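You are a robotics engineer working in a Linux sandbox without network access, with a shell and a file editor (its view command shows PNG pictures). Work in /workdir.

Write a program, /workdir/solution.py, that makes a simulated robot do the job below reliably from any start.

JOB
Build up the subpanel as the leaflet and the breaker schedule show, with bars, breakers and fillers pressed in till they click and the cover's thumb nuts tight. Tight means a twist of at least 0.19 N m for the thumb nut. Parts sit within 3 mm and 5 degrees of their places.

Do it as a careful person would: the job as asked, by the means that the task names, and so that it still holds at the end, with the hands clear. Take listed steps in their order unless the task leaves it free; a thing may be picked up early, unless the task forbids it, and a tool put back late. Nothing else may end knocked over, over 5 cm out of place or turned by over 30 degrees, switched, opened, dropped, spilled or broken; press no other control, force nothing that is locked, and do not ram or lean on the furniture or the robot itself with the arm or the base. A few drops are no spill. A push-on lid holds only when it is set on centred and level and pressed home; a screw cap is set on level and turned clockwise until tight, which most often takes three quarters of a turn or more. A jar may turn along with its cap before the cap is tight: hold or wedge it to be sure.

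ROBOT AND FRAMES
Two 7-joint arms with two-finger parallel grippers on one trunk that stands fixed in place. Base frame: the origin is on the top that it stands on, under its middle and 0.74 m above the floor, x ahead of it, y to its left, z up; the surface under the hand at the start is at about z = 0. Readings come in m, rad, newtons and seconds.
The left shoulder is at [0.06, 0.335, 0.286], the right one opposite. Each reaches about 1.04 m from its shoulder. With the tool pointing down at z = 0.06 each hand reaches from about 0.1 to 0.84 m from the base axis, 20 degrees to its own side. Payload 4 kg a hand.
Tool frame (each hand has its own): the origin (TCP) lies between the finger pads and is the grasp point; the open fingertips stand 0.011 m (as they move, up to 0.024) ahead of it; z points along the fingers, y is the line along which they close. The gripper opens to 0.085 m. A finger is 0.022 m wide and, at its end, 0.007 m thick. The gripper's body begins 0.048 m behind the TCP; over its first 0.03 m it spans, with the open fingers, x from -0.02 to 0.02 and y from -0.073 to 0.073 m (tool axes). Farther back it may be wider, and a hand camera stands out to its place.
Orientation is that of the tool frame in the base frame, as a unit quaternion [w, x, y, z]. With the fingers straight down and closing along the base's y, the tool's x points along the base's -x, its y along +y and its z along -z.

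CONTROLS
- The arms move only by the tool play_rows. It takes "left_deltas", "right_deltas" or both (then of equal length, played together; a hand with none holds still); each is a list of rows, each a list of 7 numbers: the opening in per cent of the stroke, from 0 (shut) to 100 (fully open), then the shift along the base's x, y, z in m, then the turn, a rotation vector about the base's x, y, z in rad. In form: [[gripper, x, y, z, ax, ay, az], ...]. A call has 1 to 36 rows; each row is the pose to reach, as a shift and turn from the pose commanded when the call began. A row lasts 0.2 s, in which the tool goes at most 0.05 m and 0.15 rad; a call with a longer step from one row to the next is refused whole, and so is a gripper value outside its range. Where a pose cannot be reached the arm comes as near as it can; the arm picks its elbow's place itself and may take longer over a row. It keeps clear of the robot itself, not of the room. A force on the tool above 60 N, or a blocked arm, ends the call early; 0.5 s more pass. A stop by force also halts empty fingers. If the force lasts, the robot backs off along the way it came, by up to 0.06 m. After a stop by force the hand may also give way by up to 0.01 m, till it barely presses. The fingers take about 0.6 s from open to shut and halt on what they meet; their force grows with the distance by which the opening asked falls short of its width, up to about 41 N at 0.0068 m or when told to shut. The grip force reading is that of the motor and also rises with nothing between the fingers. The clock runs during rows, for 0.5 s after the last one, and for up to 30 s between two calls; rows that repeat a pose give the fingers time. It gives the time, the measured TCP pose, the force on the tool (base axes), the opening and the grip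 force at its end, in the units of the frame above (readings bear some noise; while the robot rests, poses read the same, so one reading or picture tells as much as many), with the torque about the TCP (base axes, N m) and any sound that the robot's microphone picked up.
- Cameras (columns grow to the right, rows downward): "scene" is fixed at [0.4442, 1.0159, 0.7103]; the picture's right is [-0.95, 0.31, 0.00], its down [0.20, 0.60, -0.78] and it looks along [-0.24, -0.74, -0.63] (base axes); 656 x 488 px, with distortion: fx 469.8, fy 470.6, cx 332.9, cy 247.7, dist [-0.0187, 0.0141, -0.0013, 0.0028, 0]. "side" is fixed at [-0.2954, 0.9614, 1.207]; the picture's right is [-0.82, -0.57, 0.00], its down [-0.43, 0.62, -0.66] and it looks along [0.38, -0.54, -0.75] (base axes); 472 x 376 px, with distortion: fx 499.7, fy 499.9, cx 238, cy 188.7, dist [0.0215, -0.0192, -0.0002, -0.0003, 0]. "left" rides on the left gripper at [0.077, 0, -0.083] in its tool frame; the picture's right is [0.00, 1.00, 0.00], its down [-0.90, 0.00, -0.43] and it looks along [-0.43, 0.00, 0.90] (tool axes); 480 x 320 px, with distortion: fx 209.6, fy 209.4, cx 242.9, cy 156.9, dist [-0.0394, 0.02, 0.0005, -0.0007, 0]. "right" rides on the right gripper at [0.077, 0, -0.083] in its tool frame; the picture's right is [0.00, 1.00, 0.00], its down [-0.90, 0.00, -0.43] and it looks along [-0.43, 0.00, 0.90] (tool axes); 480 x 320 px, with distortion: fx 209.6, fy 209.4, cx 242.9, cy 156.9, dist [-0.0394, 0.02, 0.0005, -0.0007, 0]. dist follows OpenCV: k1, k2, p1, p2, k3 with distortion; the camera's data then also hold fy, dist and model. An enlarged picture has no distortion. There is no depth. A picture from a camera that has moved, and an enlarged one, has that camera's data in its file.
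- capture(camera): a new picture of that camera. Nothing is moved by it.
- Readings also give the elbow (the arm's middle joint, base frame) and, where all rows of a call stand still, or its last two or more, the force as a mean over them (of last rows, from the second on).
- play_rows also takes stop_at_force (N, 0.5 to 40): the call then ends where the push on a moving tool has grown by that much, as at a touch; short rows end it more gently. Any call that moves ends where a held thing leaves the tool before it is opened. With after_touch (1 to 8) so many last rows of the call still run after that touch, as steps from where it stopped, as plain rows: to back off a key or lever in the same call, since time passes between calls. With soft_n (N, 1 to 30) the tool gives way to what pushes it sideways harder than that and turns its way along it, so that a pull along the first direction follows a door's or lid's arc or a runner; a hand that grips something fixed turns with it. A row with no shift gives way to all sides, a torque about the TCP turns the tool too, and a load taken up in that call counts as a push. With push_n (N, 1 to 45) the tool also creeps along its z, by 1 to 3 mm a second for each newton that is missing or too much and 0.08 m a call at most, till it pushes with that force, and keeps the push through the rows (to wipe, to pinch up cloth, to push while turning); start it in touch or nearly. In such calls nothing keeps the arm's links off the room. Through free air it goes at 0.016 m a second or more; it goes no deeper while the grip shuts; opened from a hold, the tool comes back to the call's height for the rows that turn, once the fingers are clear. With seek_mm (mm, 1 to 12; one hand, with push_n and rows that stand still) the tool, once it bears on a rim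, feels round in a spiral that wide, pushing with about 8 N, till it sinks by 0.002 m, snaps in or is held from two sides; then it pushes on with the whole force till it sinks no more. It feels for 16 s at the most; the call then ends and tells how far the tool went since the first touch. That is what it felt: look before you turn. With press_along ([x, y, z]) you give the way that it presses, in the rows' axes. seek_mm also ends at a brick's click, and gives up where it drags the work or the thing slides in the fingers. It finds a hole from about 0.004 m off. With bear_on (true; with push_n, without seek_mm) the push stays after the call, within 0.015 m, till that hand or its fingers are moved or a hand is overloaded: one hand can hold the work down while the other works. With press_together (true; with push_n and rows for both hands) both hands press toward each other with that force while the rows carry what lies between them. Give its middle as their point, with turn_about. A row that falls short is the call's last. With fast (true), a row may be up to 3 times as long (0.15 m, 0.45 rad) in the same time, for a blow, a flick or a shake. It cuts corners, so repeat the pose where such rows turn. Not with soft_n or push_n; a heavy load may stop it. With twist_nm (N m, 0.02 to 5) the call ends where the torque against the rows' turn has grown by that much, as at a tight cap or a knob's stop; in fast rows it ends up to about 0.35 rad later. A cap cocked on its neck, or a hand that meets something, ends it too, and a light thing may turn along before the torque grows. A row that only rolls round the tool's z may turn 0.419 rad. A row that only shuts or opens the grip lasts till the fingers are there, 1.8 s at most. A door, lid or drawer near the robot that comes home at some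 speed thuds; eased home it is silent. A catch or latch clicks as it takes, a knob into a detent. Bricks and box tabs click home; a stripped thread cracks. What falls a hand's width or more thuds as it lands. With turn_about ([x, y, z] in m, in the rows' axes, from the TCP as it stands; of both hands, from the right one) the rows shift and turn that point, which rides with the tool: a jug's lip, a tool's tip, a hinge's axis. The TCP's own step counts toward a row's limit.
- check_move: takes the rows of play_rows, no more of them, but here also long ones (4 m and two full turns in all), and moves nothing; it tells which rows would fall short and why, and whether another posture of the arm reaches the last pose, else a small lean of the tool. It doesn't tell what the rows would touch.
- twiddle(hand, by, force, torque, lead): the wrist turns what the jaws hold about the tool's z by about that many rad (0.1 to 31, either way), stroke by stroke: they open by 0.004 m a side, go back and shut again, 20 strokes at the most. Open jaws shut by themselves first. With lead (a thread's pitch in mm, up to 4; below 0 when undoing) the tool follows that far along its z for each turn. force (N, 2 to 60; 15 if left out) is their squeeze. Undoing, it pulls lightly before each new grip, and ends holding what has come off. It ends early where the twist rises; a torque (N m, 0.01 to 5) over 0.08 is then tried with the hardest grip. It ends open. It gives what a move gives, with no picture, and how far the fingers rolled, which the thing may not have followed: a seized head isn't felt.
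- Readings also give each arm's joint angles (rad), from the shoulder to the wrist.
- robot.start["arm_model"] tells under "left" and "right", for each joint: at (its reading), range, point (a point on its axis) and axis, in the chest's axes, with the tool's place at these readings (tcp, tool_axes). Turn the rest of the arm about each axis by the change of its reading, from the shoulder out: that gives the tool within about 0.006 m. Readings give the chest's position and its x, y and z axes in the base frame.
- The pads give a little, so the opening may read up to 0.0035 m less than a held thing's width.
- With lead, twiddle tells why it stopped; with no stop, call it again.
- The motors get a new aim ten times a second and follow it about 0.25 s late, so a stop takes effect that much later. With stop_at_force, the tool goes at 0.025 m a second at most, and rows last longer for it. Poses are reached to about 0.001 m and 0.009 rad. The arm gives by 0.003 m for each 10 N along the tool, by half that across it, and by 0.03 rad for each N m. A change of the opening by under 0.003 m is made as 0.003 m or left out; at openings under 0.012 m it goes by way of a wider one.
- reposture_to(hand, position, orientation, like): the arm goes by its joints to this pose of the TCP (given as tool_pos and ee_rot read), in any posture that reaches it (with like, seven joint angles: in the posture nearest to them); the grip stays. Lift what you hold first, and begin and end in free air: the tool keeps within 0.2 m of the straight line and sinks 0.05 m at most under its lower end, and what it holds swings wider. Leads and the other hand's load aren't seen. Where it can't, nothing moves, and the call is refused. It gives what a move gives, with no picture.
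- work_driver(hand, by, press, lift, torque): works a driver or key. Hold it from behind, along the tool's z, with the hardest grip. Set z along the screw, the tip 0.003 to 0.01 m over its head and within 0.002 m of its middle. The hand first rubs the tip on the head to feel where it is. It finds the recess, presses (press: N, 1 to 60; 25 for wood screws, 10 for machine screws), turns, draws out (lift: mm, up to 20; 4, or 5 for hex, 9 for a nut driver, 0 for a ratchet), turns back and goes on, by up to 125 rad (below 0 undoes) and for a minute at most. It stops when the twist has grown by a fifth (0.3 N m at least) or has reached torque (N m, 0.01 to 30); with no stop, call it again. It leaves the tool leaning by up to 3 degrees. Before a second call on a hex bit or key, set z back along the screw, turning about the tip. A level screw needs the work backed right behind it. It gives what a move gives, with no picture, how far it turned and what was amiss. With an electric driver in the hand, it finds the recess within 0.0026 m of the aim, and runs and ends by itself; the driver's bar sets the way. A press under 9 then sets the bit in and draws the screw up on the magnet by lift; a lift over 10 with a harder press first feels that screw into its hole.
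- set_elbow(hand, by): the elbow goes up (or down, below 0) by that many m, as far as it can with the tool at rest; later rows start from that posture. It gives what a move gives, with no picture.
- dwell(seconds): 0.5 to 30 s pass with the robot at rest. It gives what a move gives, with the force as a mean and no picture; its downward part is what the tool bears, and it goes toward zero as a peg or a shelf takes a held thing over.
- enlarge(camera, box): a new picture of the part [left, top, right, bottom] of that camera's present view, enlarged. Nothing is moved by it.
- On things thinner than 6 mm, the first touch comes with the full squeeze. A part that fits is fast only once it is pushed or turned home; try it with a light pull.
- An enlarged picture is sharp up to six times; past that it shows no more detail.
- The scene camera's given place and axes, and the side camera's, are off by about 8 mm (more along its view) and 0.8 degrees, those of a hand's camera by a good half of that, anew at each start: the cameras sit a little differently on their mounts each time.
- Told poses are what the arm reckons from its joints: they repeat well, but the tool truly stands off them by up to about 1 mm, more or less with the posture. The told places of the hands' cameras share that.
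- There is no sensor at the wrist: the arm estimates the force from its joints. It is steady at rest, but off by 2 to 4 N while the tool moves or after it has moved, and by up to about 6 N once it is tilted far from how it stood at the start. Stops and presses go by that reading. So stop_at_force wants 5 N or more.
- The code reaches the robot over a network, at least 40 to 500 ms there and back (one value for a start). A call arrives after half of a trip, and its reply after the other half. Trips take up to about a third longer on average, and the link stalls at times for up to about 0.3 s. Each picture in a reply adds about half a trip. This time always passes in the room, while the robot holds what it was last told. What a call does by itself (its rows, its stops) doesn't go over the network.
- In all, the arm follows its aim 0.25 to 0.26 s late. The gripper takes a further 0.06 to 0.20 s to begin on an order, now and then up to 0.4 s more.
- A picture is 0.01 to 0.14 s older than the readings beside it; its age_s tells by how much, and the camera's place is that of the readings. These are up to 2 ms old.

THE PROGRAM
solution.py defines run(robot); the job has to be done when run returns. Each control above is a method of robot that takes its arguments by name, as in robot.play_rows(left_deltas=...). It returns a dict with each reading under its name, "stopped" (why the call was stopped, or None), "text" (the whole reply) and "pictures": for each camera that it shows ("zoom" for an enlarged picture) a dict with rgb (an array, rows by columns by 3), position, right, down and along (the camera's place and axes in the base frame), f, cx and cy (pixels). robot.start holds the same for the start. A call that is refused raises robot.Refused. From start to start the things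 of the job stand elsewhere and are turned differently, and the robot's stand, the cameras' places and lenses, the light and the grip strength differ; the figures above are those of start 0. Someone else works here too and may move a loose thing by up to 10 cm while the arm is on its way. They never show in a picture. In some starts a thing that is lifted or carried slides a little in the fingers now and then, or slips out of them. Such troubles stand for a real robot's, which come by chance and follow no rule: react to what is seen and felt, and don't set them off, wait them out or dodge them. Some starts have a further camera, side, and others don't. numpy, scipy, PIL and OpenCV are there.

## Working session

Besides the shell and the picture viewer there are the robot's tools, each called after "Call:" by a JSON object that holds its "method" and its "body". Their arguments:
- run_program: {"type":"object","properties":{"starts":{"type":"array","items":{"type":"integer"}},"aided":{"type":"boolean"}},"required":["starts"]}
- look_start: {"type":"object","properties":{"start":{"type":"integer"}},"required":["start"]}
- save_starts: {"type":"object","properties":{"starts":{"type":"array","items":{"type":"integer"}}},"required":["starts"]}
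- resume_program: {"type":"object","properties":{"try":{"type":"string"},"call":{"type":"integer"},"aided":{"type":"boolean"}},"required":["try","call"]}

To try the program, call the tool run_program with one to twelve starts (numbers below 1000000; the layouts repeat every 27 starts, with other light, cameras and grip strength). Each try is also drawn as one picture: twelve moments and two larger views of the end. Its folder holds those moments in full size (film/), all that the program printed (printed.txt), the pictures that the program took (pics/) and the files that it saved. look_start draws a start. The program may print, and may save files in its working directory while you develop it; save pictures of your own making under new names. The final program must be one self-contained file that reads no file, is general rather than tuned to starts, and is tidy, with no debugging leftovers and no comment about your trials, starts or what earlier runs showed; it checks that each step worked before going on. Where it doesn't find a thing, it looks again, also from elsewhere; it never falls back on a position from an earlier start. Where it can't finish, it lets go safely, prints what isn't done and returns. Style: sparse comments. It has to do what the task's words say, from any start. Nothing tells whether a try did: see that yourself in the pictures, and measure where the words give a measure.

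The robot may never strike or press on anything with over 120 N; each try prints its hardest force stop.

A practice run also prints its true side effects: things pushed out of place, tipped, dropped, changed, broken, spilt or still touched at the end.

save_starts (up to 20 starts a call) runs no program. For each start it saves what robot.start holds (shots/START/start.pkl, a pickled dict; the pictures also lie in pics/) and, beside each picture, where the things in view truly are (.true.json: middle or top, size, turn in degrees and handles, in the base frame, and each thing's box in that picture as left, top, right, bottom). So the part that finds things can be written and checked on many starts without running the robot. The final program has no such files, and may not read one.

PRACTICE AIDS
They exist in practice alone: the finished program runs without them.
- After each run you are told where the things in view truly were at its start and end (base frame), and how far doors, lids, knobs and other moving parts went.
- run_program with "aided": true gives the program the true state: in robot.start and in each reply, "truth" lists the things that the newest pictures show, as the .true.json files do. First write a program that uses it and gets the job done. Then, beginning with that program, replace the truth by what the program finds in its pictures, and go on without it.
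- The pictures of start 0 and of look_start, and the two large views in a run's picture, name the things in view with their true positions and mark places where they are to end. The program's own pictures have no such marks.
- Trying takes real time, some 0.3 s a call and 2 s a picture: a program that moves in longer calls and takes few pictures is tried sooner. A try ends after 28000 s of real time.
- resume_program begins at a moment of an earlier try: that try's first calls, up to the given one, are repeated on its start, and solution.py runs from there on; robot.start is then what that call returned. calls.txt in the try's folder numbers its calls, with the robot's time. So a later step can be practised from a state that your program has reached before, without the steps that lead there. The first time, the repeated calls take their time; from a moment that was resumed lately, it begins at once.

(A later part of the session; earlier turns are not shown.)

```bash
cd /workdir; cat parts/50_hands* parts/60_work*
```

```text
# ---------------------------------------------------------------- moving about and looking

class Cell:
    """Both arms at the table."""

    def __init__(self, robot):
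        readings = dict(robot.start)
        self.arms = [Arm(robot, name, readings) for name in ('left', 'right')]
        self.table = Table(self.arms)
        self.needed = Counter(name for name, _ in STEPS)
        self.barred, self.box_view = [], None

    def other(self, arm):
        return self.arms[arm is self.arms[0]]

    def move(self, arm, path, pace=0.045, **options):
        start = arm.tool[:3, 3]
        reply = arm.follow(path, pace, **options)
        if arm.load and arm.opening < arm.load.width - 0.0045:
            name, arm.load, back = arm.load.part.name, None, start - arm.tool[:3, 3]
            raise Trouble(f'the {name} slipped out of the fingers',
                          arm.tool[:3, 3] + back * 0.1 / max(0.15, np.linalg.norm(back)))
        if reply['stopped'] and not options.keys() & {'stop_at_force', 'push_n', 'twist_nm'}:
            raise Trouble(f'the {arm.name} arm was stopped: {reply["stopped"]}', arm.tool[:3, 3])
        return reply

    def lowest_gap(self, arm, path, heights):
        hand = hand_shape(round(arm.grip / MM) if arm.load is None else round(arm.load.width / MM))
        bodies = [(hand, np.eye(4))] + ([(arm.load.part.shape, arm.load.pose)] if arm.load else [])
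        return min(clearance(heights, shape, T @ place) for T in path for shape, place in bodies)

    def route(self, arm, goal):
        """Up, across above all that stands in the way, and down to goal."""
        start, heights = arm.tool, cv2.dilate(self.table.heights(), disc(4))
        swing = np.mean([arm.posture(T)[0] for T in (start, goal)])
        for detour, rise in itertools.product((None, 0.4, 0.3), np.arange(0, 0.21, 0.03)):
            level = min(start[2, 3], goal[2, 3]) + rise
            stops = [shifted(T, max(0, level - T[2, 3]) * Z) for T in (start, goal)]
            if detour:
                stops.insert(1, pose(tool_axes(swing + np.pi), arm.shoulder * (1, 1, 0) + detour * heading(swing)
                                     + max(level, 0.2) * Z))
            across = arm.arc(stops)
            if self.lowest_gap(arm, stops[:1] + across, heights) > 0.012:
                return stops[:1] + across + [goal]
        stops = [shifted(T, max(0, 0.25 - T[2, 3]) * Z) for T in (start, goal)]
        return stops[:1] + arm.arc(stops) + [goal]

    def travel(self, arm, goal, alone=True):
        if alone:
            self.park(self.other(arm))
        path = self.route(arm, goal)
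        if arm.is_twisted():
            self.move(arm, [shifted(arm.tool, max(0, 0.24 - arm.tool[2, 3]) * Z)])
            arm.reposture(shifted(goal, max(0, 0.24 - goal[2, 3]) * Z))
            path = [goal]
        self.move(arm, path)
        if arm.is_twisted() or not arm.is_at(goal):
            self.move(arm, [shifted(arm.tool, max(0, 0.24 - arm.tool[2, 3]) * Z)])
            arm.reposture(shifted(goal, max(0, 0.24 - goal[2, 3]) * Z))
            self.move(arm, [goal])
        return arm.is_at(goal)

    def park(self, arm):
        if not arm.parked:
            place = arm.shoulder * (1, 1, 0) + 0.36 * heading(arm.side * 80 * DEG) + 0.3 * Z
            poses = [pose(tool_axes(yaw * DEG), place) for yaw in range(0, 360, 30)]
            roll = np.clip(arm.posture(arm.tool)[6], -1.5, 1.5)
            self.travel(arm, min(poses, key=lambda T: abs(arm.posture(T)[6] - roll)), alone=False)
            arm.parked = True

    def view_from(self, arm, T):
        if self.travel(arm, T):
            if arm.grip < STROKE:
                arm.set_grip(STROKE)
            return arm.picture()

    def look(self, arm, target, yaw, distance=0.42, lean=0.75):
        """A wide view of target with the camera on the side yaw, or None where the arm cannot take one."""
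        for tilt in np.arange(0, lean, 8 * DEG):
            poses = [viewpoint(target, tool_axes(yaw, tilt, toward * DEG), distance) for toward in range(0, 360, 30)]
            poses = [T for T in poses if arm.slack(T) > 0.2 and np.hypot(*(T[:3, 3] - arm.shoulder)[:2]) > 0.24]
            for T in sorted(poses, key=lambda T: -arm.slack(T)):
                if is_aloft(T):
                    return self.view_from(arm, T)

    def survey(self, twist=0.0):
        """Views of the whole table, each arm its own side up to the table's end."""
        views = []
        for arm, ys in zip(self.arms, (np.arange(0, 0.7, 0.2), np.arange(-0.2, -1.1, -0.2))):
            own, covered = [], []
            for y in ys:
                own.append(self.look(arm, np.array([0.11, y, 0]), twist - arm.side * 90 * DEG))
                covered.append(y)
                if own[-1]:
                    arm.wood = wood_tone(own[-1:]) if arm.wood is None else arm.wood
                    beyond = np.array([(x, y + arm.side * 0.1, 0) for x in np.linspace(0, 0.3, 30)])
                    if sample(own[-1].foreground, own[-1].project(beyond)).mean() > 0.95:
                        break
            own += [self.look(arm, np.array([0.46, y, 0]), twist + arm.side * 90 * DEG) for y in covered[::-1]]
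            own = [view for view in own if view]
            arm.wood = wood_tone(own)
            views += own
        return views

    def get_bearings(self):
        for arm in self.arms:
            x, _, z = arm.tool[:3, 3]
            arm.follow([shifted(arm.tool, (min(0, 0.43 - x), 0, 0.33 - z))])
        views = self.survey()
        found = find_box(views)
        if found is None or found.support < 0.5:
            views += self.survey(45 * DEG)
            found = find_box(views)
        if found is None or found.support < 0.5:
            raise Trouble('the box was not found')
        self.table.box = found.pose
        for arm in self.arms[::-1]:
            poses = orbit(arm, apply(found.pose, BOX.centre), (18, 32, 46), (0.31, 0.4), 6)
            arm.box = calibrate(arm, [arm.picture() for T in poses if self.travel(arm, T)], found.pose)
        self.table.box = min(self.arms, key=lambda arm: np.linalg.norm(arm.shoulder - arm.box[:3, 3])).box
        self.table.parts = find_parts(views, USUAL_RESTS, self.table.area, self.table.things(), self.needed,
                                      self.table.is_credible)
        self.table.map_clutter(views)
        self.table.mark_out()

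    def missing(self):
        return self.needed - Counter(part.name for part in self.table.parts)

    def take_stock(self, views, place=None):
        """Brings the table up to date where the views show it; views of one place count only for clear cases."""
        table = self.table
        for part in list(table.parts):
            if not part.fallen and any(view.shows(apply(part.pose, part.shape.corners), 20).all() for view in views):
                seen = confirm(part.kind, part.pose, views, table.things([part]), part.name)
                if seen.score < min(part.score, SURE) - 0.3:
                    table.parts.remove(part)
        table.parts += find_parts(views, USUAL_RESTS + ODD_RESTS, table.area, table.things(), self.missing(),
                                  lambda part: (place is None or part.score > FAIR) and table.is_credible(part),
                                  10 if place is None else 1)
        table.map_clutter(views, place)

    def arm_for(self, place):
        return min(self.arms, key=lambda arm: abs(np.linalg.norm((place - arm.shoulder)[:2]) - 0.35))

    def look_around(self, place):
        """Looks at a place from several sides, till no part is missing."""
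        place, views = np.r_[np.clip(place[0], 0.08, 0.5), place[1], 0], []
        for yaws in ((-90, 90), (0, 180)):
            views += filter(None, [self.look(self.arm_for(place), place, yaw * DEG) for yaw in yaws])
            if views:
                self.take_stock(views, place)
                if not self.missing():
                    break

    def remember_box(self):
        """Takes the picture against which a part that falls into the box will show."""
        middle = apply(self.table.box, BOX.centre)
        for arm, yaw in itertools.product(sorted(self.arms, key=lambda arm: arm.parked), (np.pi, 0)):
            self.box_view = self.look(arm, middle, yaw, 0.33, 0.2)
            if self.box_view:
                break

    def search_box(self):
        """Looks for missing parts where the box has changed."""
        before = self.box_view
        view = before and self.view_from(before.arm, before.tool)
        if view:
            changed = changes(before, view) * view.silhouette([(BOX, self.table.box)], 15)
            if changed.sum() > 60:
                mask = cv2.dilate(cv2.morphologyEx(changed, cv2.MORPH_CLOSE, disc(15)), disc(8))
                density = cv2.GaussianBlur(view.on_plane(changed, 0.04, 0), (0, 0), 12)
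                place = TABLE.point(*np.argwhere(density > 0.5 * density.max()).mean(0)) + 0.04 * Z
                self.search(before.arm, place, 0.05, [view], [mask])

    def search_oddities(self):
        for place in self.table.oddities()[:3]:
            self.search(self.arm_for(place), place, 0.04)

    def search(self, arm, place, margin, views=(), masks=()):
        """Looks for missing parts in any pose within margin of place; into the box only with a mask for it."""
        table = self.table
        for name in self.missing():
            shape = SHAPES[KINDS[name]]
            area = TABLE.paint([drum(margin + shape.radius, 0, 1, *place[:2])])
            if not masks:
                TABLE.paint([apply(table.box, BOX.corners)], 0, area)
            shots = [arm.close_up(shape, pose(p=place - shape.centre), margin)
                     for T in orbit(arm, place, (14, 26), (0.28, 0.34), 5) if self.travel(arm, T)]
            part = shots and find_fallen(name, [*views, *shots], [*masks, *map(table.unexplained, shots)], table, area)
            if part:
                table.parts.append(part)
                table.map_clutter(shots, place)
# ---------------------------------------------------------------- handling parts

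Load = namedtuple('Load', 'part pose width origin')
GRIPPED = (0.0008, 0.0006, 0.0008, 0.004, 0.008, 0.015)
FALLEN = (0.002, 0.002, 0.001, 0.02, 0.02, 0.03)
SLIDES = np.array([(0, 0, z) for z in (0, 3, 6, 9, 12, -3)] + [(-4, 0, 0), (4, 0, 0)]) * MM
BACK = pose(p=-0.08 * Z)


class Handler(Cell):
    """Picking parts up, setting them down and passing them on."""

    def reach(self, arm, T, height=HOVER):
        """Goes to that height over T, in a posture from which the arm can come down to it."""
        if not (self.travel(arm, shifted(T, height * Z)) and arm.can_follow([T])):
            self.barred.append((arm, T))
            raise Trouble(f'a pose is out of the {arm.name} arm\'s reach')

    def feel(self, arm, path, pace=0.005):
        """Follows the path slowly; tells whether it got to the end without a touch."""
        return not self.move(arm, path, pace, stop_at_force=10)['stopped']

    def rise(self, arm, by=HOVER):
        self.move(arm, [shifted(arm.tool, by * Z)], 0.025)

    def sight(self, arm, part):
        """Takes a close look at the part, which may also tell its rating or which end is which."""
        shape, others, spread = part.shape, self.table.things([part]), on_table(part.kind, part.pose)
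        view, blockers = arm.close_up(shape, part.pose, 0.02), neighbours(shape, part.pose, others)
        if part.fallen:
            found = fit(shape, part.pose, [view], FALLEN, 0.003, blockers=blockers)
            if found.support > 0.6 * part.score:
                part.pose = found.pose
                return
            self.table.parts.remove(part)
            raise Trouble(f'the {part.name} is not where it seemed to lie', part.centre)
        found = first = refit(shape, part.pose, view, spread, spread, 0.014, blockers)
        if part.kind in ('entry', 'nut') and abs(part.pose[2, 2]) > 0.9:
            flipped = nudged(found.pose, np.r_[0, 0, 0, np.pi * found.pose[:3, 1]], apply(found.pose, shape.centre))
            found = likeliest(found, fit(shape, flipped, [view], spread, 0.002, blockers=blockers))
        name = None if part.kind in BREAKERS and part.pose[2, 2] > 0.97 else part.name
        seen = confirm(part.kind, found.pose, [view], others, name)
        if seen.score < LIKELY:
            self.table.forget(part)
            raise Trouble(f'the {part.name} is not where it was', part.centre)
        mistaken = seen.name != part.name or found is not first
        part.name, part.pose, part.score = seen.name, seen.pose, max(part.score, seen.score)
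        if mistaken:
            raise Trouble('it is not as it seemed from afar')

    def close(self, arm, part, grasp, origin):
        """Shuts the fingers, which centres the part between them; tells whether they hold it."""
        off = inverse(part.pose @ grasp.skew @ grasp.tool) @ arm.tool
        held = inverse(grasp.tool @ pose(turn(turn_of(off[:3, :3]) * Y), off[:3, 3] * (1, 0, 1)))
        opening = arm.grip
        arm.set_grip(0)
        if -0.0045 < arm.opening - grasp.width < 0.002:
            arm.load = Load(part, held, grasp.width, origin)
        else:
            arm.set_grip(opening)
        return arm.load is not None

    def let_go(self, arm):
        load, arm.load = arm.load, None
        arm.set_grip(load.width + RELEASE)

    def pick(self, arm, part, grasp):
        arm.grip = min(STROKE, grasp.width + grasp.play)
        self.reach(arm, part.pose @ grasp.skew @ grasp.tool)
        self.sight(arm, part)
        tool = part.pose @ grasp.skew @ grasp.tool
        self.move(arm, [shifted(tool, HOVER * Z), shifted(tool, 0.07 * Z)], 0.02)
        if not (self.feel(arm, [tool]) and self.close(arm, part, grasp, None if part.fallen else part.pose)):
            self.barred.append((arm, tool))
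            self.table.parts.remove(part)
            self.rise(arm)
            raise Trouble(f'the fingers missed the {part.name}', part.centre)
        self.table.parts.remove(part)
        local = inverse(self.table.box) @ part.pose
        if self.table.built.hides(apply(local, part.shape.points), 10 * Z, 2 * MM).any():
            outward = unit((part.centre - self.table.box[:3, 3]) * (1, 1, 0))
            self.feel(arm, [shifted(arm.tool, (-0.012 if self.table.in_box(part.centre) else 0.01) * outward + MM * Z)])
        self.rise(arm)

    def drag(self, arm, part, grasp, goal):
        arm.grip, shift = 0, goal[:3, 3] - part.pose[:3, 3]
        self.reach(arm, part.pose @ grasp.tool)
        self.sight(arm, part)
        tool = part.pose @ grasp.tool
        self.barred.append((arm, tool))
        self.move(arm, [shifted(tool, HOVER * Z), shifted(tool, 0.07 * Z)], 0.02)
        if self.feel(arm, [shifted(tool, 0.004 * Z)]):
            self.feel(arm, [tool], 0.002)
            self.move(arm, [shifted(arm.tool, shift)], 0.004, push_n=10, press_along=[0, 0, -1])
            part.pose, part.score, part.fallen = shifted(part.pose, shift), SURE, False
        self.rise(arm)

    def look_at_load(self, arm):
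        """Finds how the part sits in the fingers, along which it may have slid; tells whether it was made out."""
        load, axes = arm.load, arm.tool[:3, :3]
        T = arm.tool @ load.pose
        view = arm.close_up(load.part.shape, T, 0.012)
        found = likeliest(*(fit(load.part.shape, shifted(T, axes @ slide), [view], GRIPPED, 0.0025, axes)
                            for slide in SLIDES))
        if found.support > 0.4:
            arm.load = load._replace(pose=inverse(arm.tool) @ found.pose)
        return found.support > 0.4

    def set_down(self, arm, goal):
        part = arm.load.part
        self.reach(arm, goal @ inverse(arm.load.pose))
        leeway = 0.007 if self.look_at_load(arm) else 0.022
        tool = goal @ inverse(arm.load.pose)
        self.move(arm, [shifted(tool, HOVER * Z), shifted(tool, 0.07 * Z)], 0.02)
        if self.feel(arm, [shifted(tool, 0.003 * Z)]):
            self.feel(arm, [shifted(tool, -0.5 * MM * Z)], 0.002)
        if arm.tool[2, 3] > tool[2, 3] + leeway:
            TABLE.paint([apply(goal, part.shape.corners)], 0.04, self.table.clutter)
            arm.load = arm.load._replace(origin=None)
            self.rise(arm)
            raise Trouble(f'something is in the way of the {part.name}', goal[:3, 3])
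        self.let_go(arm)
        part.pose, part.score, part.fallen = settled(part.kind, goal), SURE, False
        self.table.parts.append(part)
        self.rise(arm)

    def hand_over(self, giver, meeting, grasp):
        taker, part = self.other(giver), giver.load.part
        self.reach(giver, meeting @ inverse(giver.load.pose), 0)
        self.look_at_load(giver)
        part.pose = giver.tool @ giver.load.pose
        taker.grip = grasp.width + 0.016
        if not self.travel(taker, part.pose @ grasp.tool @ BACK, alone=False):
            raise Trouble('the hands cannot meet')
        view = taker.close_up(part.shape, part.pose, 0.012)
        blockers = [(finger_shape(round(giver.opening / MM)), giver.tool)]
        part.pose = search_fit(part.shape, part.pose, view, (0.002,) * 3 + (0.01,) * 3, 0.008, blockers).pose
        tool = part.pose @ grasp.tool
        self.move(taker, [tool @ BACK, tool @ pose(p=-0.025 * Z)], 0.02)
        taken = self.feel(taker, [tool]) and self.close(taker, part, grasp, None)
        if taken:
            self.let_go(giver)
        empty = giver if taken else taker
        self.move(empty, [empty.tool @ BACK], 0.02)
        self.park(empty)
        if not taken:
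            raise Trouble(f'the other hand missed the {part.name}')

    def put_down(self, arm):
        """Frees the hand: the part goes back to where it lay, or else to a free place."""
        part, held, width, goal = arm.load
        if goal is None:
            up = sides_up(part.kind, -held[2, :3])[0]
            landings = Planner(self, part).landings(arm, Grasp(inverse(held), width), up, arm.tool[:3, 3])
            goal = next(landings, (0, None))[1]
        if goal is None:
            raise Trouble(f'there is no room to put the {part.name} down')
        arm.load = arm.load._replace(origin=None)
        self.set_down(arm, goal)
```

```bash
cd /workdir; cat parts/70_build*; cat src/dev_head.py; cat src/t21.py src/t22.py; cat g.sh tr.sh; ls runs; nproc; free -g
```

```text
# ---------------------------------------------------------------- building up

BOX_SEEN = (0.002, 0.002, 0.001, 0.002, 0.002, 0.005)
BOX_LOST = (0.01, 0.01, 0.002, 0.002, 0.002, 0.05)
TIGHT, THREAD = 0.36, 1.0
# How far above its seat a part that has found its way in may come to rest.
REST_GAPS = {'single': 0.0035, 'double': 0.0035, 'bar': 0.0042, 'filler': 0.0048, 'entry': 0.003, 'cover': 0.0018,
             'nut': 0.0085}


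class Builder(Handler):
    """Seating the parts, step by step."""

    def look_at_box(self, arm):
        blockers = [(arm.load.part.shape, arm.tool @ arm.load.pose)] if arm.load else []
        view = arm.picture((40, 0, 440, 267))
        found = refit(self.table.built, arm.box, view, BOX_SEEN, BOX_LOST, 0.012, blockers=blockers)
        arm.box = found.pose
        return found

    def clicked(self, arm):
        return 'snap' in arm.heard or 'click' in arm.heard

    def press(self, arm, force, **options):
        self.move(arm, [arm.tool], rest=8, push_n=force, press_along=[0, 0, -1], **options)

    def press_home(self, arm):
        """Presses until the click is heard."""
        for force in (35, 45):
            if not self.clicked(arm):
                self.press(arm, force)
        return self.clicked(arm)

    def lower(self, arm, goal, seek):
        """Lines the held part up over its seat and lowers it; tells whether it went in."""
        kind = arm.load.part.kind
        height = max(HOVER - goal[2, 3], 0.045)
        self.reach(arm, arm.box @ goal @ inverse(arm.load.pose), height)
        self.look_at_load(arm)
        if kind != 'cover':
            self.look_at_box(arm)
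        tool = self.target = arm.box @ goal @ inverse(arm.load.pose)
        aside = arm.box[:3, 0] * MM * (1 if kind in BREAKERS else np.sign(goal[0, 3]) * (kind == 'filler'))
        self.move(arm, [shifted(tool, height * Z + aside)], 0.02, rest=1)
        arm.heard = ''
        if self.feel(arm, [shifted(tool, 0.009 * Z + aside), shifted(tool, 0.007 * Z)]):
            self.feel(arm, [tool], 0.002)
        if seek and arm.tool[2, 3] - tool[2, 3] > REST_GAPS[kind]:
            self.press(arm, 10, seek_mm=4)
        return arm.tool[2, 3] - tool[2, 3] < REST_GAPS[kind]

    def tamp(self, part, seat):
        """Presses on the middle of a part in its seat, with the fingers shut."""
        for _, (arm, grasp, goal) in ranked(Planner(self, part, seat).ways_in(PRESSES[part.kind]))[:2]:
            goal = inverse(self.table.box) @ goal
            arm.grip = 0
            self.reach(arm, arm.box @ goal @ grasp.tool, 0.06)
            self.look_at_box(arm)
            tool = arm.box @ goal @ grasp.tool
            self.move(arm, [shifted(tool, 0.06 * Z), shifted(tool, 0.03 * Z)], 0.02)
            arm.heard = ''
            self.feel(arm, [tool])
            home = self.press_home(arm)
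            self.rise(arm, 0.06)
            if home:
                return True
        return False

    def screw_on(self, arm):
        """Turns the nut that stands on its stud; tells whether it ran down and came tight."""
        width, wound, arm.load, turned = arm.load.width, arm.tool[:3, :3], None, 0
        for _ in range(6):
            reply = arm.call('twiddle', hand=arm.name, by=30, lead=THREAD, torque=TIGHT)
            turned += reply['fingers rolled']
            arm.set_grip(width + PLAY)
            if 'twist' in str(reply['stopped']):
                return turned > 20
            tool = pose(wound, arm.tool[:3, 3])
            self.rise(arm, 0.045)
            self.reach(arm, tool, 0.045)
            self.feel(arm, [tool])
        return False

    def seat(self, arm, goal):
        """Puts the held part into its seat and makes it fast; goal is that pose in the box."""
        part = arm.load.part
        for attempt in range(3):
            if self.lower(arm, goal, seek=attempt > 0):
                if part.kind == 'entry':
                    self.press(arm, 15)
                if part.kind in ('entry', 'cover', 'nut') or self.press_home(arm) or part.kind in PRESSES:
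                    break
            if not self.feel(arm, [shifted(arm.tool, 0.03 * Z)]):
                break
        else:
            raise Trouble(f'the {part.name} does not go into its seat')
        if part.kind == 'nut':
            fast = self.screw_on(arm)
        else:
            fast = part.kind not in PRESSES or self.clicked(arm)
            self.let_go(arm)
        self.rise(arm)
        if not fast and part.kind in PRESSES:
            fast = self.tamp(part, goal)
        if not fast or part.kind in ('entry', 'cover') and not self.inspect(arm, part, goal):
            raise Trouble(f'the {part.name} is not fast in its seat', apply(arm.box, goal[:3, 3]))
        self.table.built = self.table.built.joined(part.shape, goal)
        self.needed[part.name] -= 1

    def inspect(self, arm, part, goal):
        """Whether the part is seen in its seat."""
        T = arm.box @ goal
        view = arm.close_up(part.shape, T, 0.02)
        found = refit(part.shape, T, view, (0.001,) * 3 + (0.01,) * 3, (0.005,) * 3 + (0.1,) * 3, 0.008,
                      [(self.table.built, arm.box)])
        self.inspected = found
        return found.support > 0.4 and np.abs(apply(found.pose - T, part.shape.corners)).max() < 0.004

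    def choose(self, name, seat):
        """The part to move next with its planner, what to do and how; a neighbour in the way goes first."""
        parts = sorted((part for part in self.table.parts if part.name == name),
                       key=lambda part: np.linalg.norm(part.centre - self.table.box[:3, 3]) - (part.pose[2, 2] > 0.97)
                       - 2 * part.fallen)
        for part in parts:
            planner = Planner(self, part, seat)
            way = planner.next_move(part.pose)
            if way:
                return part, planner, *way
        for part in parts:
            jam = part.centre if Planner(self, part, seat).seatings else apply(self.table.box, seat[:3, 3])
            others = sorted((other for other in self.table.parts if other is not part and other.kind != 'cover'
                             and np.linalg.norm(other.centre - jam) < 0.25),
                            key=lambda other: np.linalg.norm(other.centre - jam))[:5]
            if others and Planner(self, part, seat, others).next_move(part.pose):
                count = next(k for k in range(1, 6) if Planner(self, part, seat, others[:k]).next_move(part.pose))
                for other in others[:count][::-1]:
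                    planner = Planner(self, other)
                    way = planner.set_aside(other.pose, lambda T: np.linalg.norm(T[:3, 3] - jam) > 0.25)
                    if way:
                        return other, planner, *way
        if not parts:
            raise Trouble(f'no {name} is seen')
        self.table.forget(parts[0])
        raise Trouble(f'there is no way to take the {name}', parts[0].centre)

    def bring(self, name, seat):
        """Moves a part of that name until it is fast in the seat."""
        for _ in range(9):
            part, planner, action, move = self.choose(name, seat)
            if action == 'drag':
                self.drag(move.arm, part, move.grasp, move.goal)
                continue
            if action == 'seat' and part.kind == 'cover':
                self.reach(move.arm, move.goal @ move.grasp.tool, 0.045)
                self.look_at_box(move.arm)
            self.pick(move.arm, part, move.grasp)
            if action == 'pass':
                _, meeting, grasp = planner.meeting(move.arm, move.grasp)
                self.hand_over(move.arm, meeting, grasp)
                action, move = planner.after_pass(self.other(move.arm), grasp)
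            if action == 'seat':
                self.seat(move.arm, inverse(self.table.box) @ move.goal)
                return
            self.set_down(move.arm, move.goal)
        raise Trouble(f'the {name} does not get nearer to its seat')

    def free_hands(self):
        for arm, _ in itertools.product(self.arms, range(3)):
            try:
                if arm.load:
                    self.put_down(arm)
            except Trouble as trouble:
                print('Trouble:', trouble)

    def find_again(self, name, place, attempt):
        """Looks around place, in the box, at what is new on the table, and last over the whole table."""
        searches = [self.search_box, lambda: self.take_stock(self.survey(attempt * 25 * DEG)), self.search_oddities]
        if place is not None:
            self.look_around(place)
            searches[1:1] = self.search_oddities, lambda: self.search(self.arm_for(place), place * (1, 1, 0), 0.1)
        for search in searches:
            if self.missing()[name]:
                search()

    def install(self, name, place):
        """One step of the leaflet, tried again after each trouble unless the same one keeps coming."""
        seat, troubles, look_at = pose(p=np.array(place) * MM), Counter(), None
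        self.remember_box()
        while troubles.total() < 14 and max(troubles.values(), default=0) < 5:
            try:
                self.find_again(name, look_at, troubles.total())
                self.bring(name, seat)
                return True
            except Trouble as trouble:
                print(f'Trouble with the {name}:', trouble)
                troubles[str(trouble)] += 1
                look_at = trouble.place
                self.free_hands()
        return False


def run(robot):
    builder, open_steps = Builder(robot), list(STEPS)
    try:
        builder.get_bearings()
        while open_steps and builder.install(*open_steps[0]):
            open_steps.pop(0)
    except (Trouble, robot.Refused) as trouble:
        print('Trouble:', trouble)
    try:
        builder.free_hands()
        for arm in builder.arms:
            builder.park(arm)
    except (Trouble, robot.Refused) as trouble:
        print('Trouble:', trouble)
    print('Not done: ' + ', '.join(name for name, _ in open_steps) if open_steps else 'The subpanel is built up.')


import pickle, time as _time, os as _os, sys as _sys, traceback as _tb
np.set_printoptions(precision=2, suppress=True, linewidth=200)
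class Recorder:
    def __init__(s, robot, first=0):
        s._r=robot; s.t0=_time.time(); s.start=robot.start; s.Refused=robot.Refused; s.log=[]; s.truth=robot.start.get('truth'); s.t_robot=0; s.n=first; s.trace=open('trace.txt','w',buffering=1)
        if not first: pickle.dump(robot.start,open('start.pkl','wb'))
    def note(s,*a): print('   ',*a,file=s.trace)
    def __getattr__(s,name):
        if name.startswith('_'): raise AttributeError(name)
        def f(**k):
            if _time.time()-s.t0>CAP: raise SystemExit('dev time cap')
            t=_time.time(); fr=_sys._getframe(1); stack=[]
            while fr and len(stack)<8:
                if fr.f_code.co_name not in ('call','follow','move','picture','wrapped','run','<module>','<listcomp>') and 'solution' in fr.f_code.co_filename: stack.append(fr.f_code.co_name)
                fr=fr.f_back
            try: r=getattr(s._r,name)(**k)
            except s.Refused as e:
                s.log.append((name,k,str(e))); print(s.n,name,'REFUSED',e,file=s.trace); raise
            s.t_robot+=_time.time()-t; s.n+=1
            if r.get('truth'): s.truth=r['truth']
            d=dict(r); d['pictures']={c:{a:b for a,b in p.items() if a!='rgb'} for c,p in r.get('pictures',{}).items()}; d['dt']=_time.time()-t; d['n']=s.n
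            s.log.append((name,k,d))
            h=k.get('hand') or k.get('camera') or ('left' if 'left_deltas' in k else 'right')
            line=f"{s.n} {r.get('time_s',0):.0f}s {name[:4]} {h[0]} {'<'.join(stack[:3])}"
            if h+'_tool_pos' in r and name!='enlarge':
                line+=f" p{(np.array(r[h+'_tool_pos'])*1000).round(1)} F{np.array(r[h+'_wrist_force']).round(0)} w{r[h+'_grip_width']*1000:.1f}"
            extra={a:b for a,b in r.items() if not a.startswith(('left_','right_','chest')) and a not in ('time_s','text','pictures','truth') and 'joints allow' not in a and b}
            print(line,extra or '',file=s.trace); return r
        return f
    def dump(s): pickle.dump(s.log,open('log.pkl','wb'))
_View=View
_os.makedirs('views',exist_ok=True)
class View(_View):
    def __init__(s,z,a):
        _View.__init__(s,z,a); s.d=dict(z,hand=a.name,tool=a.tool,opening=a.opening,call=a.robot.n,error=a.camera_error,wood=a.wood)
        pickle.dump(s.d,open(f'views/{a.robot.n}.pkl','wb')); s.n=a.robot.n; s.d=None
def upgrade(s):
    if not isinstance(s.planes,list): s.planes=np.split(s.planes,s.first[1:]); s.balls=np.array([ball(x) for x in s.solids])
def save_state(c,tag):
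    robot=c.arms[0].robot
    st=dict(n=robot.n,readings={k:v for k,v in c.arms[0].readings.items() if k.startswith(('left_','right_'))},
        arms=[{k:v for k,v in vars(a).items() if k not in('robot','readings','load')} for a in c.arms],
        table={k:v for k,v in vars(c.table).items() if k not in('parts','built','phantoms')},parts=[(p.kind,p.name,p.pose,p.score) for p in c.table.parts],
        built=vars(c.table.built),rest={k:v for k,v in vars(c).items() if k in ('needed','done')})
    st['table']['clutter']=st['table']['clutter'].astype(np.float16)
    import gzip
    pickle.dump(st,gzip.open(f'state_{tag}.pkl','wb',1)); robot.note('STATE',tag,'at call',robot.n)
def load_state(cls,robot,path):
    import gzip
    st=pickle.load(gzip.open(path,'rb')); c=cls.__new__(cls); c.arms=[]; c.barred=[]; c.box_view=None
    robot=Recorder(robot,st['n']) if robot is not None else None
    for d in st['arms']:
        a=Arm.__new__(Arm); vars(a).update(d); a.robot=robot; a.readings=st['readings']; a.load=None; c.arms.append(a)
    c.table=Table.__new__(Table); vars(c.table).update(st['table']); c.table.clutter=c.table.clutter.astype(np.float32)
    c.table.posts=[(p[0],p[-1]) for p in c.table.posts]; c.table.phantoms=[]; c.table.familiar=getattr(c.table,"familiar",cv2.dilate(c.table.strange.astype(np.uint8),disc(5))>0); c.table.parts=[Part(*p) for p in st['parts']]; c.table.built=Shape.__new__(Shape); vars(c.table.built).update(st['built']); upgrade(c.table.built); vars(c).update(st['rest'])
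    return c,robot
def spy(cls,name,after):
    f=getattr(cls,name)
    def wrapped(s,*a,**k):
        before=dict(parts=list(s.table.parts),load=[x.load for x in s.arms],box=[x.box for x in s.arms],poses=[x.pose for x in a if isinstance(x,Part)])
        try: r=f(s,*a,**k)
        except Trouble as e: r=e
        try: after(s,a,r,before)
        except Exception as e: s.arms[0].robot.note('SPY ERROR',name,repr(e))
        if isinstance(r,Trouble): raise r
        return r
    setattr(cls,name,wrapped)
def dpose(A,B,R=np.eye(3)):
    s=step_between(A,B); return np.r_[s[:3]@R*1000,np.degrees(s[3:]@R)].round(1)
FITS=[]
NAMES={'cable entry':'entry','subpanel cover':'cover','double breaker':'double','single breaker':'single','neutral bar':'bar','ground bar':'bar','filler plate':'filler','thumb nut':'nut'}
def _rec(robot,kind,T,prior=None):
    FITS.append((robot.n,kind,T,prior,robot.truth)); pickle.dump(FITS,open('fits.pkl','wb'))
def _true(robot,kind,T):
    tr=robot.truth; tr=tr['things'] if isinstance(tr,dict) else tr or []
    c=apply(T,SHAPES[kind].centre); t=min((t for t in tr if NAMES.get(t['name'])==kind),key=lambda t:np.linalg.norm(c-t['centre']),default=None)
    return f"true-est {((t['centre']-c)*1000).round(1)} z{t['centre'][2]} tilt {t['tilt']} yaw {t['yaw']}" if t else ''
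def _load(s,a,r,b):
    arm=a[0]; i=s.arms.index(arm)
    if isinstance(r,Trouble): arm.robot.note('load lost',r); _rec(arm.robot,b['load'][i].part.kind,arm.tool@b['load'][i].pose); return
    T=arm.tool@arm.load.pose
    arm.robot.note('load moved',dpose(b['load'][i].pose,arm.load.pose),r,_true(arm.robot,arm.load.part.kind,T)); _rec(arm.robot,arm.load.part.kind,T,arm.tool@b['load'][i].pose)
def _box(s,a,r,b):
    arm=a[0]; i=s.arms.index(arm)
    if isinstance(r,Trouble): arm.robot.note('box lost',r); _rec(arm.robot,'box',arm.box); return
    arm.robot.note('box moved',dpose(b['box'][i],arm.box),'support %.2f'%r.support); _rec(arm.robot,'box',r.pose,b['box'][i])
def _sight(s,a,r,b):
    a[0].robot.note('sight',a[1].name,dpose(b['poses'][0],a[1].pose),r if isinstance(r,Trouble) else 'score %.2f'%a[1].score,_true(a[0].robot,a[1].kind,a[1].pose)); _rec(a[0].robot,a[1].kind,a[1].pose,b['poses'][0])
def _inspect(s,a,r,b):
    arm,part,goal=a[:3]; T=arm.box@goal
    if isinstance(r,Trouble): arm.robot.note('inspect',r); return
    ok,r=r,s.inspected; arm.robot.note('inspect',ok,part.name,dpose(T,r.pose),'support %.2f'%r.support,'| seat',_true(arm.robot,part.kind,T)); _rec(arm.robot,part.kind,r.pose,T)
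def _lower(s,a,r,b):
    a[0].robot.note('lower',r,'gap %.1f'%((a[0].tool-s.target)[2,3]*1000) if hasattr(s,'target') else '')
def _choose(s,a,r,b):
    s.arms[0].robot.note('choose',r if isinstance(r,Trouble) else (r[0].name,r[0].centre.round(3),r[2],r[3].arm.name))
def _stock(s,a,r,b):
    s.arms[0].robot.note('stock missing',dict(s.missing()),[(p.name[:2],*(p.centre*1000).round().astype(int).tolist(),float(round(p.score,2))) for p in s.table.parts if p not in b['parts']])
for _n,_f in dict(look_at_load=_load,look_at_box=_box,sight=_sight,inspect=_inspect,lower=_lower,choose=_choose,take_stock=_stock).items(): spy(Builder,_n,_f)
_ff=find_fallen
def find_fallen(name,views,masks,table,area):
    place=TABLE.point(*np.argwhere(area).mean(0))
    robot=views[0].arm.robot; t=_time.process_time(); part=_ff(name,views,masks,table,area)
    pickle.dump(dict(name=name,views=[v.n for v in views],ref=CELLS[0].box_view and CELLS[0].box_view.n,place=place,box=table.box,built=vars(table.built),parts=[(p.kind,p.name,p.pose,p.score) for p in table.parts],found=part and (part.pose,part.score),truth=robot.truth),open(f'fallen_{robot.n}.pkl','wb'))
    robot.note('fallen',name,'%.0fs'%(_time.process_time()-t),*((apply(inverse(table.box),part.centre)*1000,'up',part.pose[2,:3],'support %.2f'%part.score,_true(robot,part.kind,part.pose)) if part else ['not found']))
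    if part: _rec(robot,part.kind,part.pose)
    return part
CELLS=[]
_print=print
def print(*a,**k):
    _print(*a,**k)
    if not k and ROBOT: ROBOT[0].note('PRINT',*a)
ROBOT=[]
exec(open('/workdir/src/surv.py').read())
cv2.setNumThreads(1)
need=Counter(n for n,_ in STEPS)
for d in sys.argv[1:]:
    V,box,tr=survey_of(d)
    t0=time.time(); P=find_parts(V,USUAL_RESTS,True,[(BOX,box)],need,lambda p:True); t0=time.time()-t0
    def err(p):
        e=[np.linalg.norm(p.centre-t['centre']) for t in tr if KIND[t['name']]==p.kind]; return min(e,default=0)
    print(d[5:],'%.0fs'%t0,'miss',dict(need-Counter(p.name for p in P)),[(p.name,*(p.centre*1000).round()[:2].tolist(),round(float(p.score),2),'ok' if err(p)<0.008 else 'BAD') for p in P if p.score<SURE or (err(p)>0.008 and p.kind!='nut')],flush=True)
exec(open('/workdir/src/surv.py').read())
cv2.setNumThreads(1)
for a in sys.argv[1:]:
    d,x,y=a.split(':'); d='runs/'+d.replace('s','_start'); p=np.array([float(x),float(y),10])*MM
    V,box,tr=survey_of(d); known=footprints([(BOX,box)]); area=TABLE.paint([drum(0.045,0,1,*p[:2])])>0
    print(a,'views',[v.n for v in V if v.shows(p[None]).all()],[(t['name'],t['centre'],t['tilt']) for t in tr if np.linalg.norm(t['centre']-p)<0.05])
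    CC=sorted([e+(i,) for i,r in enumerate(USUAL_RESTS) for e in candidates(V,r,area,known)],key=lambda e:-e[0]); out=[]
    for s,k,T,i in CC[:12]:
        q=confirm(k,T,V,[(BOX,box)]); out.append(f"{k}{'XYZ'[int(np.abs(T[2,:3]).argmax())]} {s:.2f}>{q.score:.2f}")
    print('   ',len(CC),' | '.join(out))
#!/bin/bash
grep -E "choose|PRINT|stock|sight |fallen|STEP|RESULT|inspect |lower F" /workdir/runs/$1/trace.txt | grep -v " enla " | sed -n "${2:-1,60}p" | sed 's/  */ /g; s/array(//; s/Trouble with the [^:]*://' | cut -c1-${3:-170}
#!/bin/bash
# tr.sh run pattern before after
grep -v "chec . can_follow\|enla . \|park<travel" /workdir/runs/$1/trace.txt | grep -m${5:-1} -B$3 -A$4 "$2" | sed "s/; the commanded pose.*//; s/{'stopped': .stopped in//; s/the force on the tool changed by as much as was asked/TOUCH/; s/  */ /g" | cut -c1-190
003_start0
004_start0
005_start0
006_start0
007_start0
008_start3
009_start0
009_start24
009_start5
010_start0
010_start1
010_start2
010_start3
010_start4
010_start5
011_start0
011_start3
012_start1
012_start10
012_start11
012_start12
012_start13
012_start2
012_start4
012_start5
012_start6
012_start7
012_start8
012_start9
013_start0
014_start0
015_start0
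016_start0
017_start0
018_start10
019_start11
019_start12
019_start2
019_start6
020_start14
020_start15
020_start16
020_start17
020_start18
020_start19
020_start20
020_start21
021_start1
021_start18
021_start19
021_start22
021_start23
021_start24
021_start25
021_start26
022_start25
022_start28
023_start27
023_start30
023_start31
023_start32
023_start34
023_start35
023_start36
023_start40
023_start42
023_start43
023_start45
023_start46
024_start35
025_start31
026_start35
026_start46
027_start33
027_start49
027_start70
027_start73
2
               total        used        free      shared  buff/cache   available
Mem:               3           0           3           0           0           3
Swap:              0           0           0
```

View /workdir/start0/pics/000_scene.png

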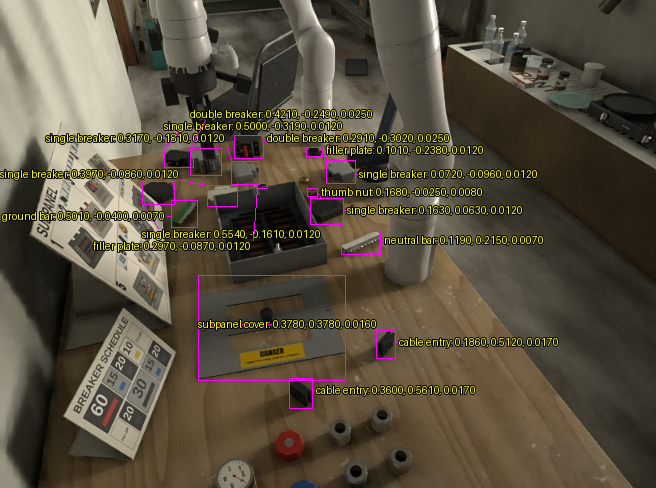

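```bash
cd /workdir; cat src/surv.py; cat src/sub.py; cat src/vw.py; cat src/fb.py; cat layouts.txt; df -h . | tail -1; du -sh runs
```

```text
import sys; _a=sys.argv; sys.argv=sys.argv[:1]
exec(open('/workdir/src/t4.py').read().split("if __name__")[0]); sys.argv=_a
def survey_of(d):
    """views, box, truth things"""
    if os.path.exists(d+'/state_0.pkl'):
        c=cell_of(d); arms={a.name:a for a in c.arms}; fa={n:FakeArm(n) for n in arms}; V=[]
        for n in arms: fa[n].camera_error,fa[n].wood=arms[n].camera_error,arms[n].wood
        for l in open(d+'/trace.txt'):
            if 'enla' in l and ('look<survey<get_bearings' in l or 'view_from<look<survey' in l and int(l.split()[0])<62 or 'view_from<look<<listcomp>' in l and int(l.split()[0])<62):
                p=pickle.load(open(f'{d}/views/{l.split()[0]}.pkl','rb')); a=fa[p['hand']]; a.tool,a.opening=p['tool'],p['opening']; v=View(p,a); v.rgb=p['rgb']; v.n=p['call']; V.append(v)
        tr=[]
        for x in pickle.load(open(d+'/log.pkl','rb')):
            if isinstance(x[2],dict) and x[2].get('truth') and x[2]['n']<=V[-1].n:
                t=x[2]['truth']; t=t['things'] if isinstance(t,dict) else t
                tr+=[q for q in t if q['name'] in KIND and all(np.linalg.norm(np.subtract(q['centre'],o['centre']))>0.005 for o in tr)]
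        return V,c.table.box,tr
    V,fa,st=load_run(d); return V,fa['right'].box,[]
def show(V,places,items=(),n=6):
    ims=[]
    for p in places:
        k=0
        for v in V:
            if v.shows(np.array([p]),10).all() and k<n:
                u=v.project(np.array(p)).astype(int); im=draw(v,items,2); fg=cv2.cvtColor(cv2.resize((v.foreground*255).astype(np.uint8),None,fx=2,fy=2),cv2.COLOR_GRAY2BGR); k+=1
                ims.append(np.vstack([cv2.getRectSubPix(q,(260,200),(float(2*u[0]),float(2*u[1]))) for q in (im,fg)]))
    mont(ims,6,'/workdir/v/a.png',1)
def sub(f,a,b,n=1):
    f='/workdir/parts/'+f+'.py' if '/' not in f else f
    s=open(f).read(); assert s.count(a)>=1,(f,a); open(f,'w').write(s.replace(a,b) if n==0 else s.replace(a,b,n))
def cut(f,a,b,new):
    f='/workdir/parts/'+f+'.py' if '/' not in f else f
    s=open(f).read(); i=s.index(a); j=s.index(b,i+1) if b else len(s); open(f,'w').write(s[:i]+new+s[j:])
import sys; args=sys.argv[1:]; sys.argv=sys.argv[:1]
exec(open('/workdir/src/sf.py').read().split("if __name__")[0])
d=glob.glob('/workdir/runs/'+args[0].replace('s','_start'))[0]; ims=[]; fg=args[1]=='fg'
for n in map(int,args[1+fg:]):
    v=lv(d,n); im=draw(v,[],1); cv2.putText(im,str(n),(5,20),0,0.6,(0,255,0),2); ims.append(im)
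    if fg: ims.append(cv2.cvtColor((v.foreground*255).astype(np.uint8),cv2.COLOR_GRAY2BGR))
mont(ims,2 if len(ims)<5 else 4 if fg else 3,'/workdir/v/a.png',1)
# fallen benchmark: fb.py files...
exec(open('/workdir/src/offline.py').read())
import os
cv2.setNumThreads(1)
def lv(d,n):
    p=pickle.load(open(f'{d}/views/{n}.pkl','rb')); a=FakeArm(p['hand']); a.tool,a.opening,a.camera_error,a.wood=p['tool'],p['opening'],p['error'],p['wood']
    v=View(p,a); v.rgb=p['rgb']; v.n=n; return v
def case(f):
    c=pickle.load(open(f,'rb')); d=os.path.dirname(f); tb=Table([]); tb.box=c['box']; tb.built=Shape.__new__(Shape); vars(tb.built).update(c['built']); upgrade(tb.built); tb.parts=[Part(*p) for p in c['parts']]
    V=[lv(d,n) for n in c['views']]; ref=lv(d,c['ref']) if c['ref'] else None
    inbox=ref is not None and np.abs(ref.tool-V[0].tool).max()<0.015
    tr=c['truth']; tr=tr['things'] if isinstance(tr,dict) else tr
    known=[p.centre for p in tb.parts]+[apply(tb.box,np.array(p)*MM+SHAPES[KINDS[n]].centre) for n,p in STEPS]
    tr=[t for t in tr or [] if KIND.get(t['name'])==KINDS[c['name']] and np.linalg.norm(np.array(known)-t['centre'],axis=1).min()>0.004]
    return c,tb,V,ref if inbox else None,min(tr,key=lambda t:np.linalg.norm(t['centre']-c['place']),default=None)
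def rerun(f):
    c,tb,V,ref,t=case(f); masks=[tb.unexplained(v) for v in V]; place=c['place']; margin=0.1; m=None
    if ref:
        m=changed=changes(ref,V[0])*V[0].silhouette([(BOX,tb.box)],15); masks[0]=cv2.dilate(cv2.morphologyEx(changed, cv2.MORPH_CLOSE, disc(15)), disc(8))
        density = cv2.GaussianBlur(V[0].on_plane(changed, 0.04, 0), (0, 0), 12); margin=0.05
        if density.max()>0: place = TABLE.point(*np.argwhere(density > 0.5 * density.max()).mean(0)) + 0.04 * Z
    t0=time.time(); p=find_fallen(c['name'],V,masks,tb,TABLE.paint([drum(margin+SHAPES[KINDS[c['name']]].radius,0,1,*place[:2])])*(1 if ref else 1-footprints([(BOX,tb.box)])))
    print(f.split('/')[-2][:3],f.split('_')[-1][:-4],c['name'],'%.0fs'%(time.time()-t0),'chg %.0f'%(m.sum() if ref else -1),*(['place err',((place-t['centre'])[:2]*1000).round()] if t else []),*((['err',((p.centre-t['centre'])*1000).round(1),'tilt %.0f/%d'%(np.degrees(np.arccos(p.pose[2,2])),t['tilt'])] if t else [(p.centre*1000).round()])+['sup %.2f'%p.score] if p else ['none']),flush=True)
    return c,V,p,m
if __name__=='__main__':
    ims=[]
    for f in sorted(sys.argv[1:],key=lambda f:int(f.split('_')[-1][:-4])):
        c,V,p,m=rerun(f); it=[(p.shape,p.pose)] if p else []
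        im=draw(V[0],it,1)
        if m is not None: m=(m>0.5).astype(np.uint8); im[cv2.dilate(m,disc(1))>m]=(0,255,0)
        ims+=[im]+[draw(v,it,1) for v in V[1:3]]
    mont(ims[-12:],3,'/workdir/v/a.png',0.8)
runs/011_start0 runs/021_start1 runs/019_start2 runs/011_start3 runs/012_start4 runs/012_start5 runs/019_start6 runs/012_start7 runs/012_start8 runs/012_start9 runs/012_start10 runs/019_start11 runs/019_start12 runs/012_start13
runs/020_start14 runs/020_start15 runs/020_start16 runs/020_start17 runs/021_start18 runs/021_start19 runs/020_start20 runs/020_start21 runs/021_start22 runs/021_start23 runs/021_start24 runs/021_start25 runs/021_start26
/dev/vda        252G  5.7G   76G   8% /
4.2G	runs
```

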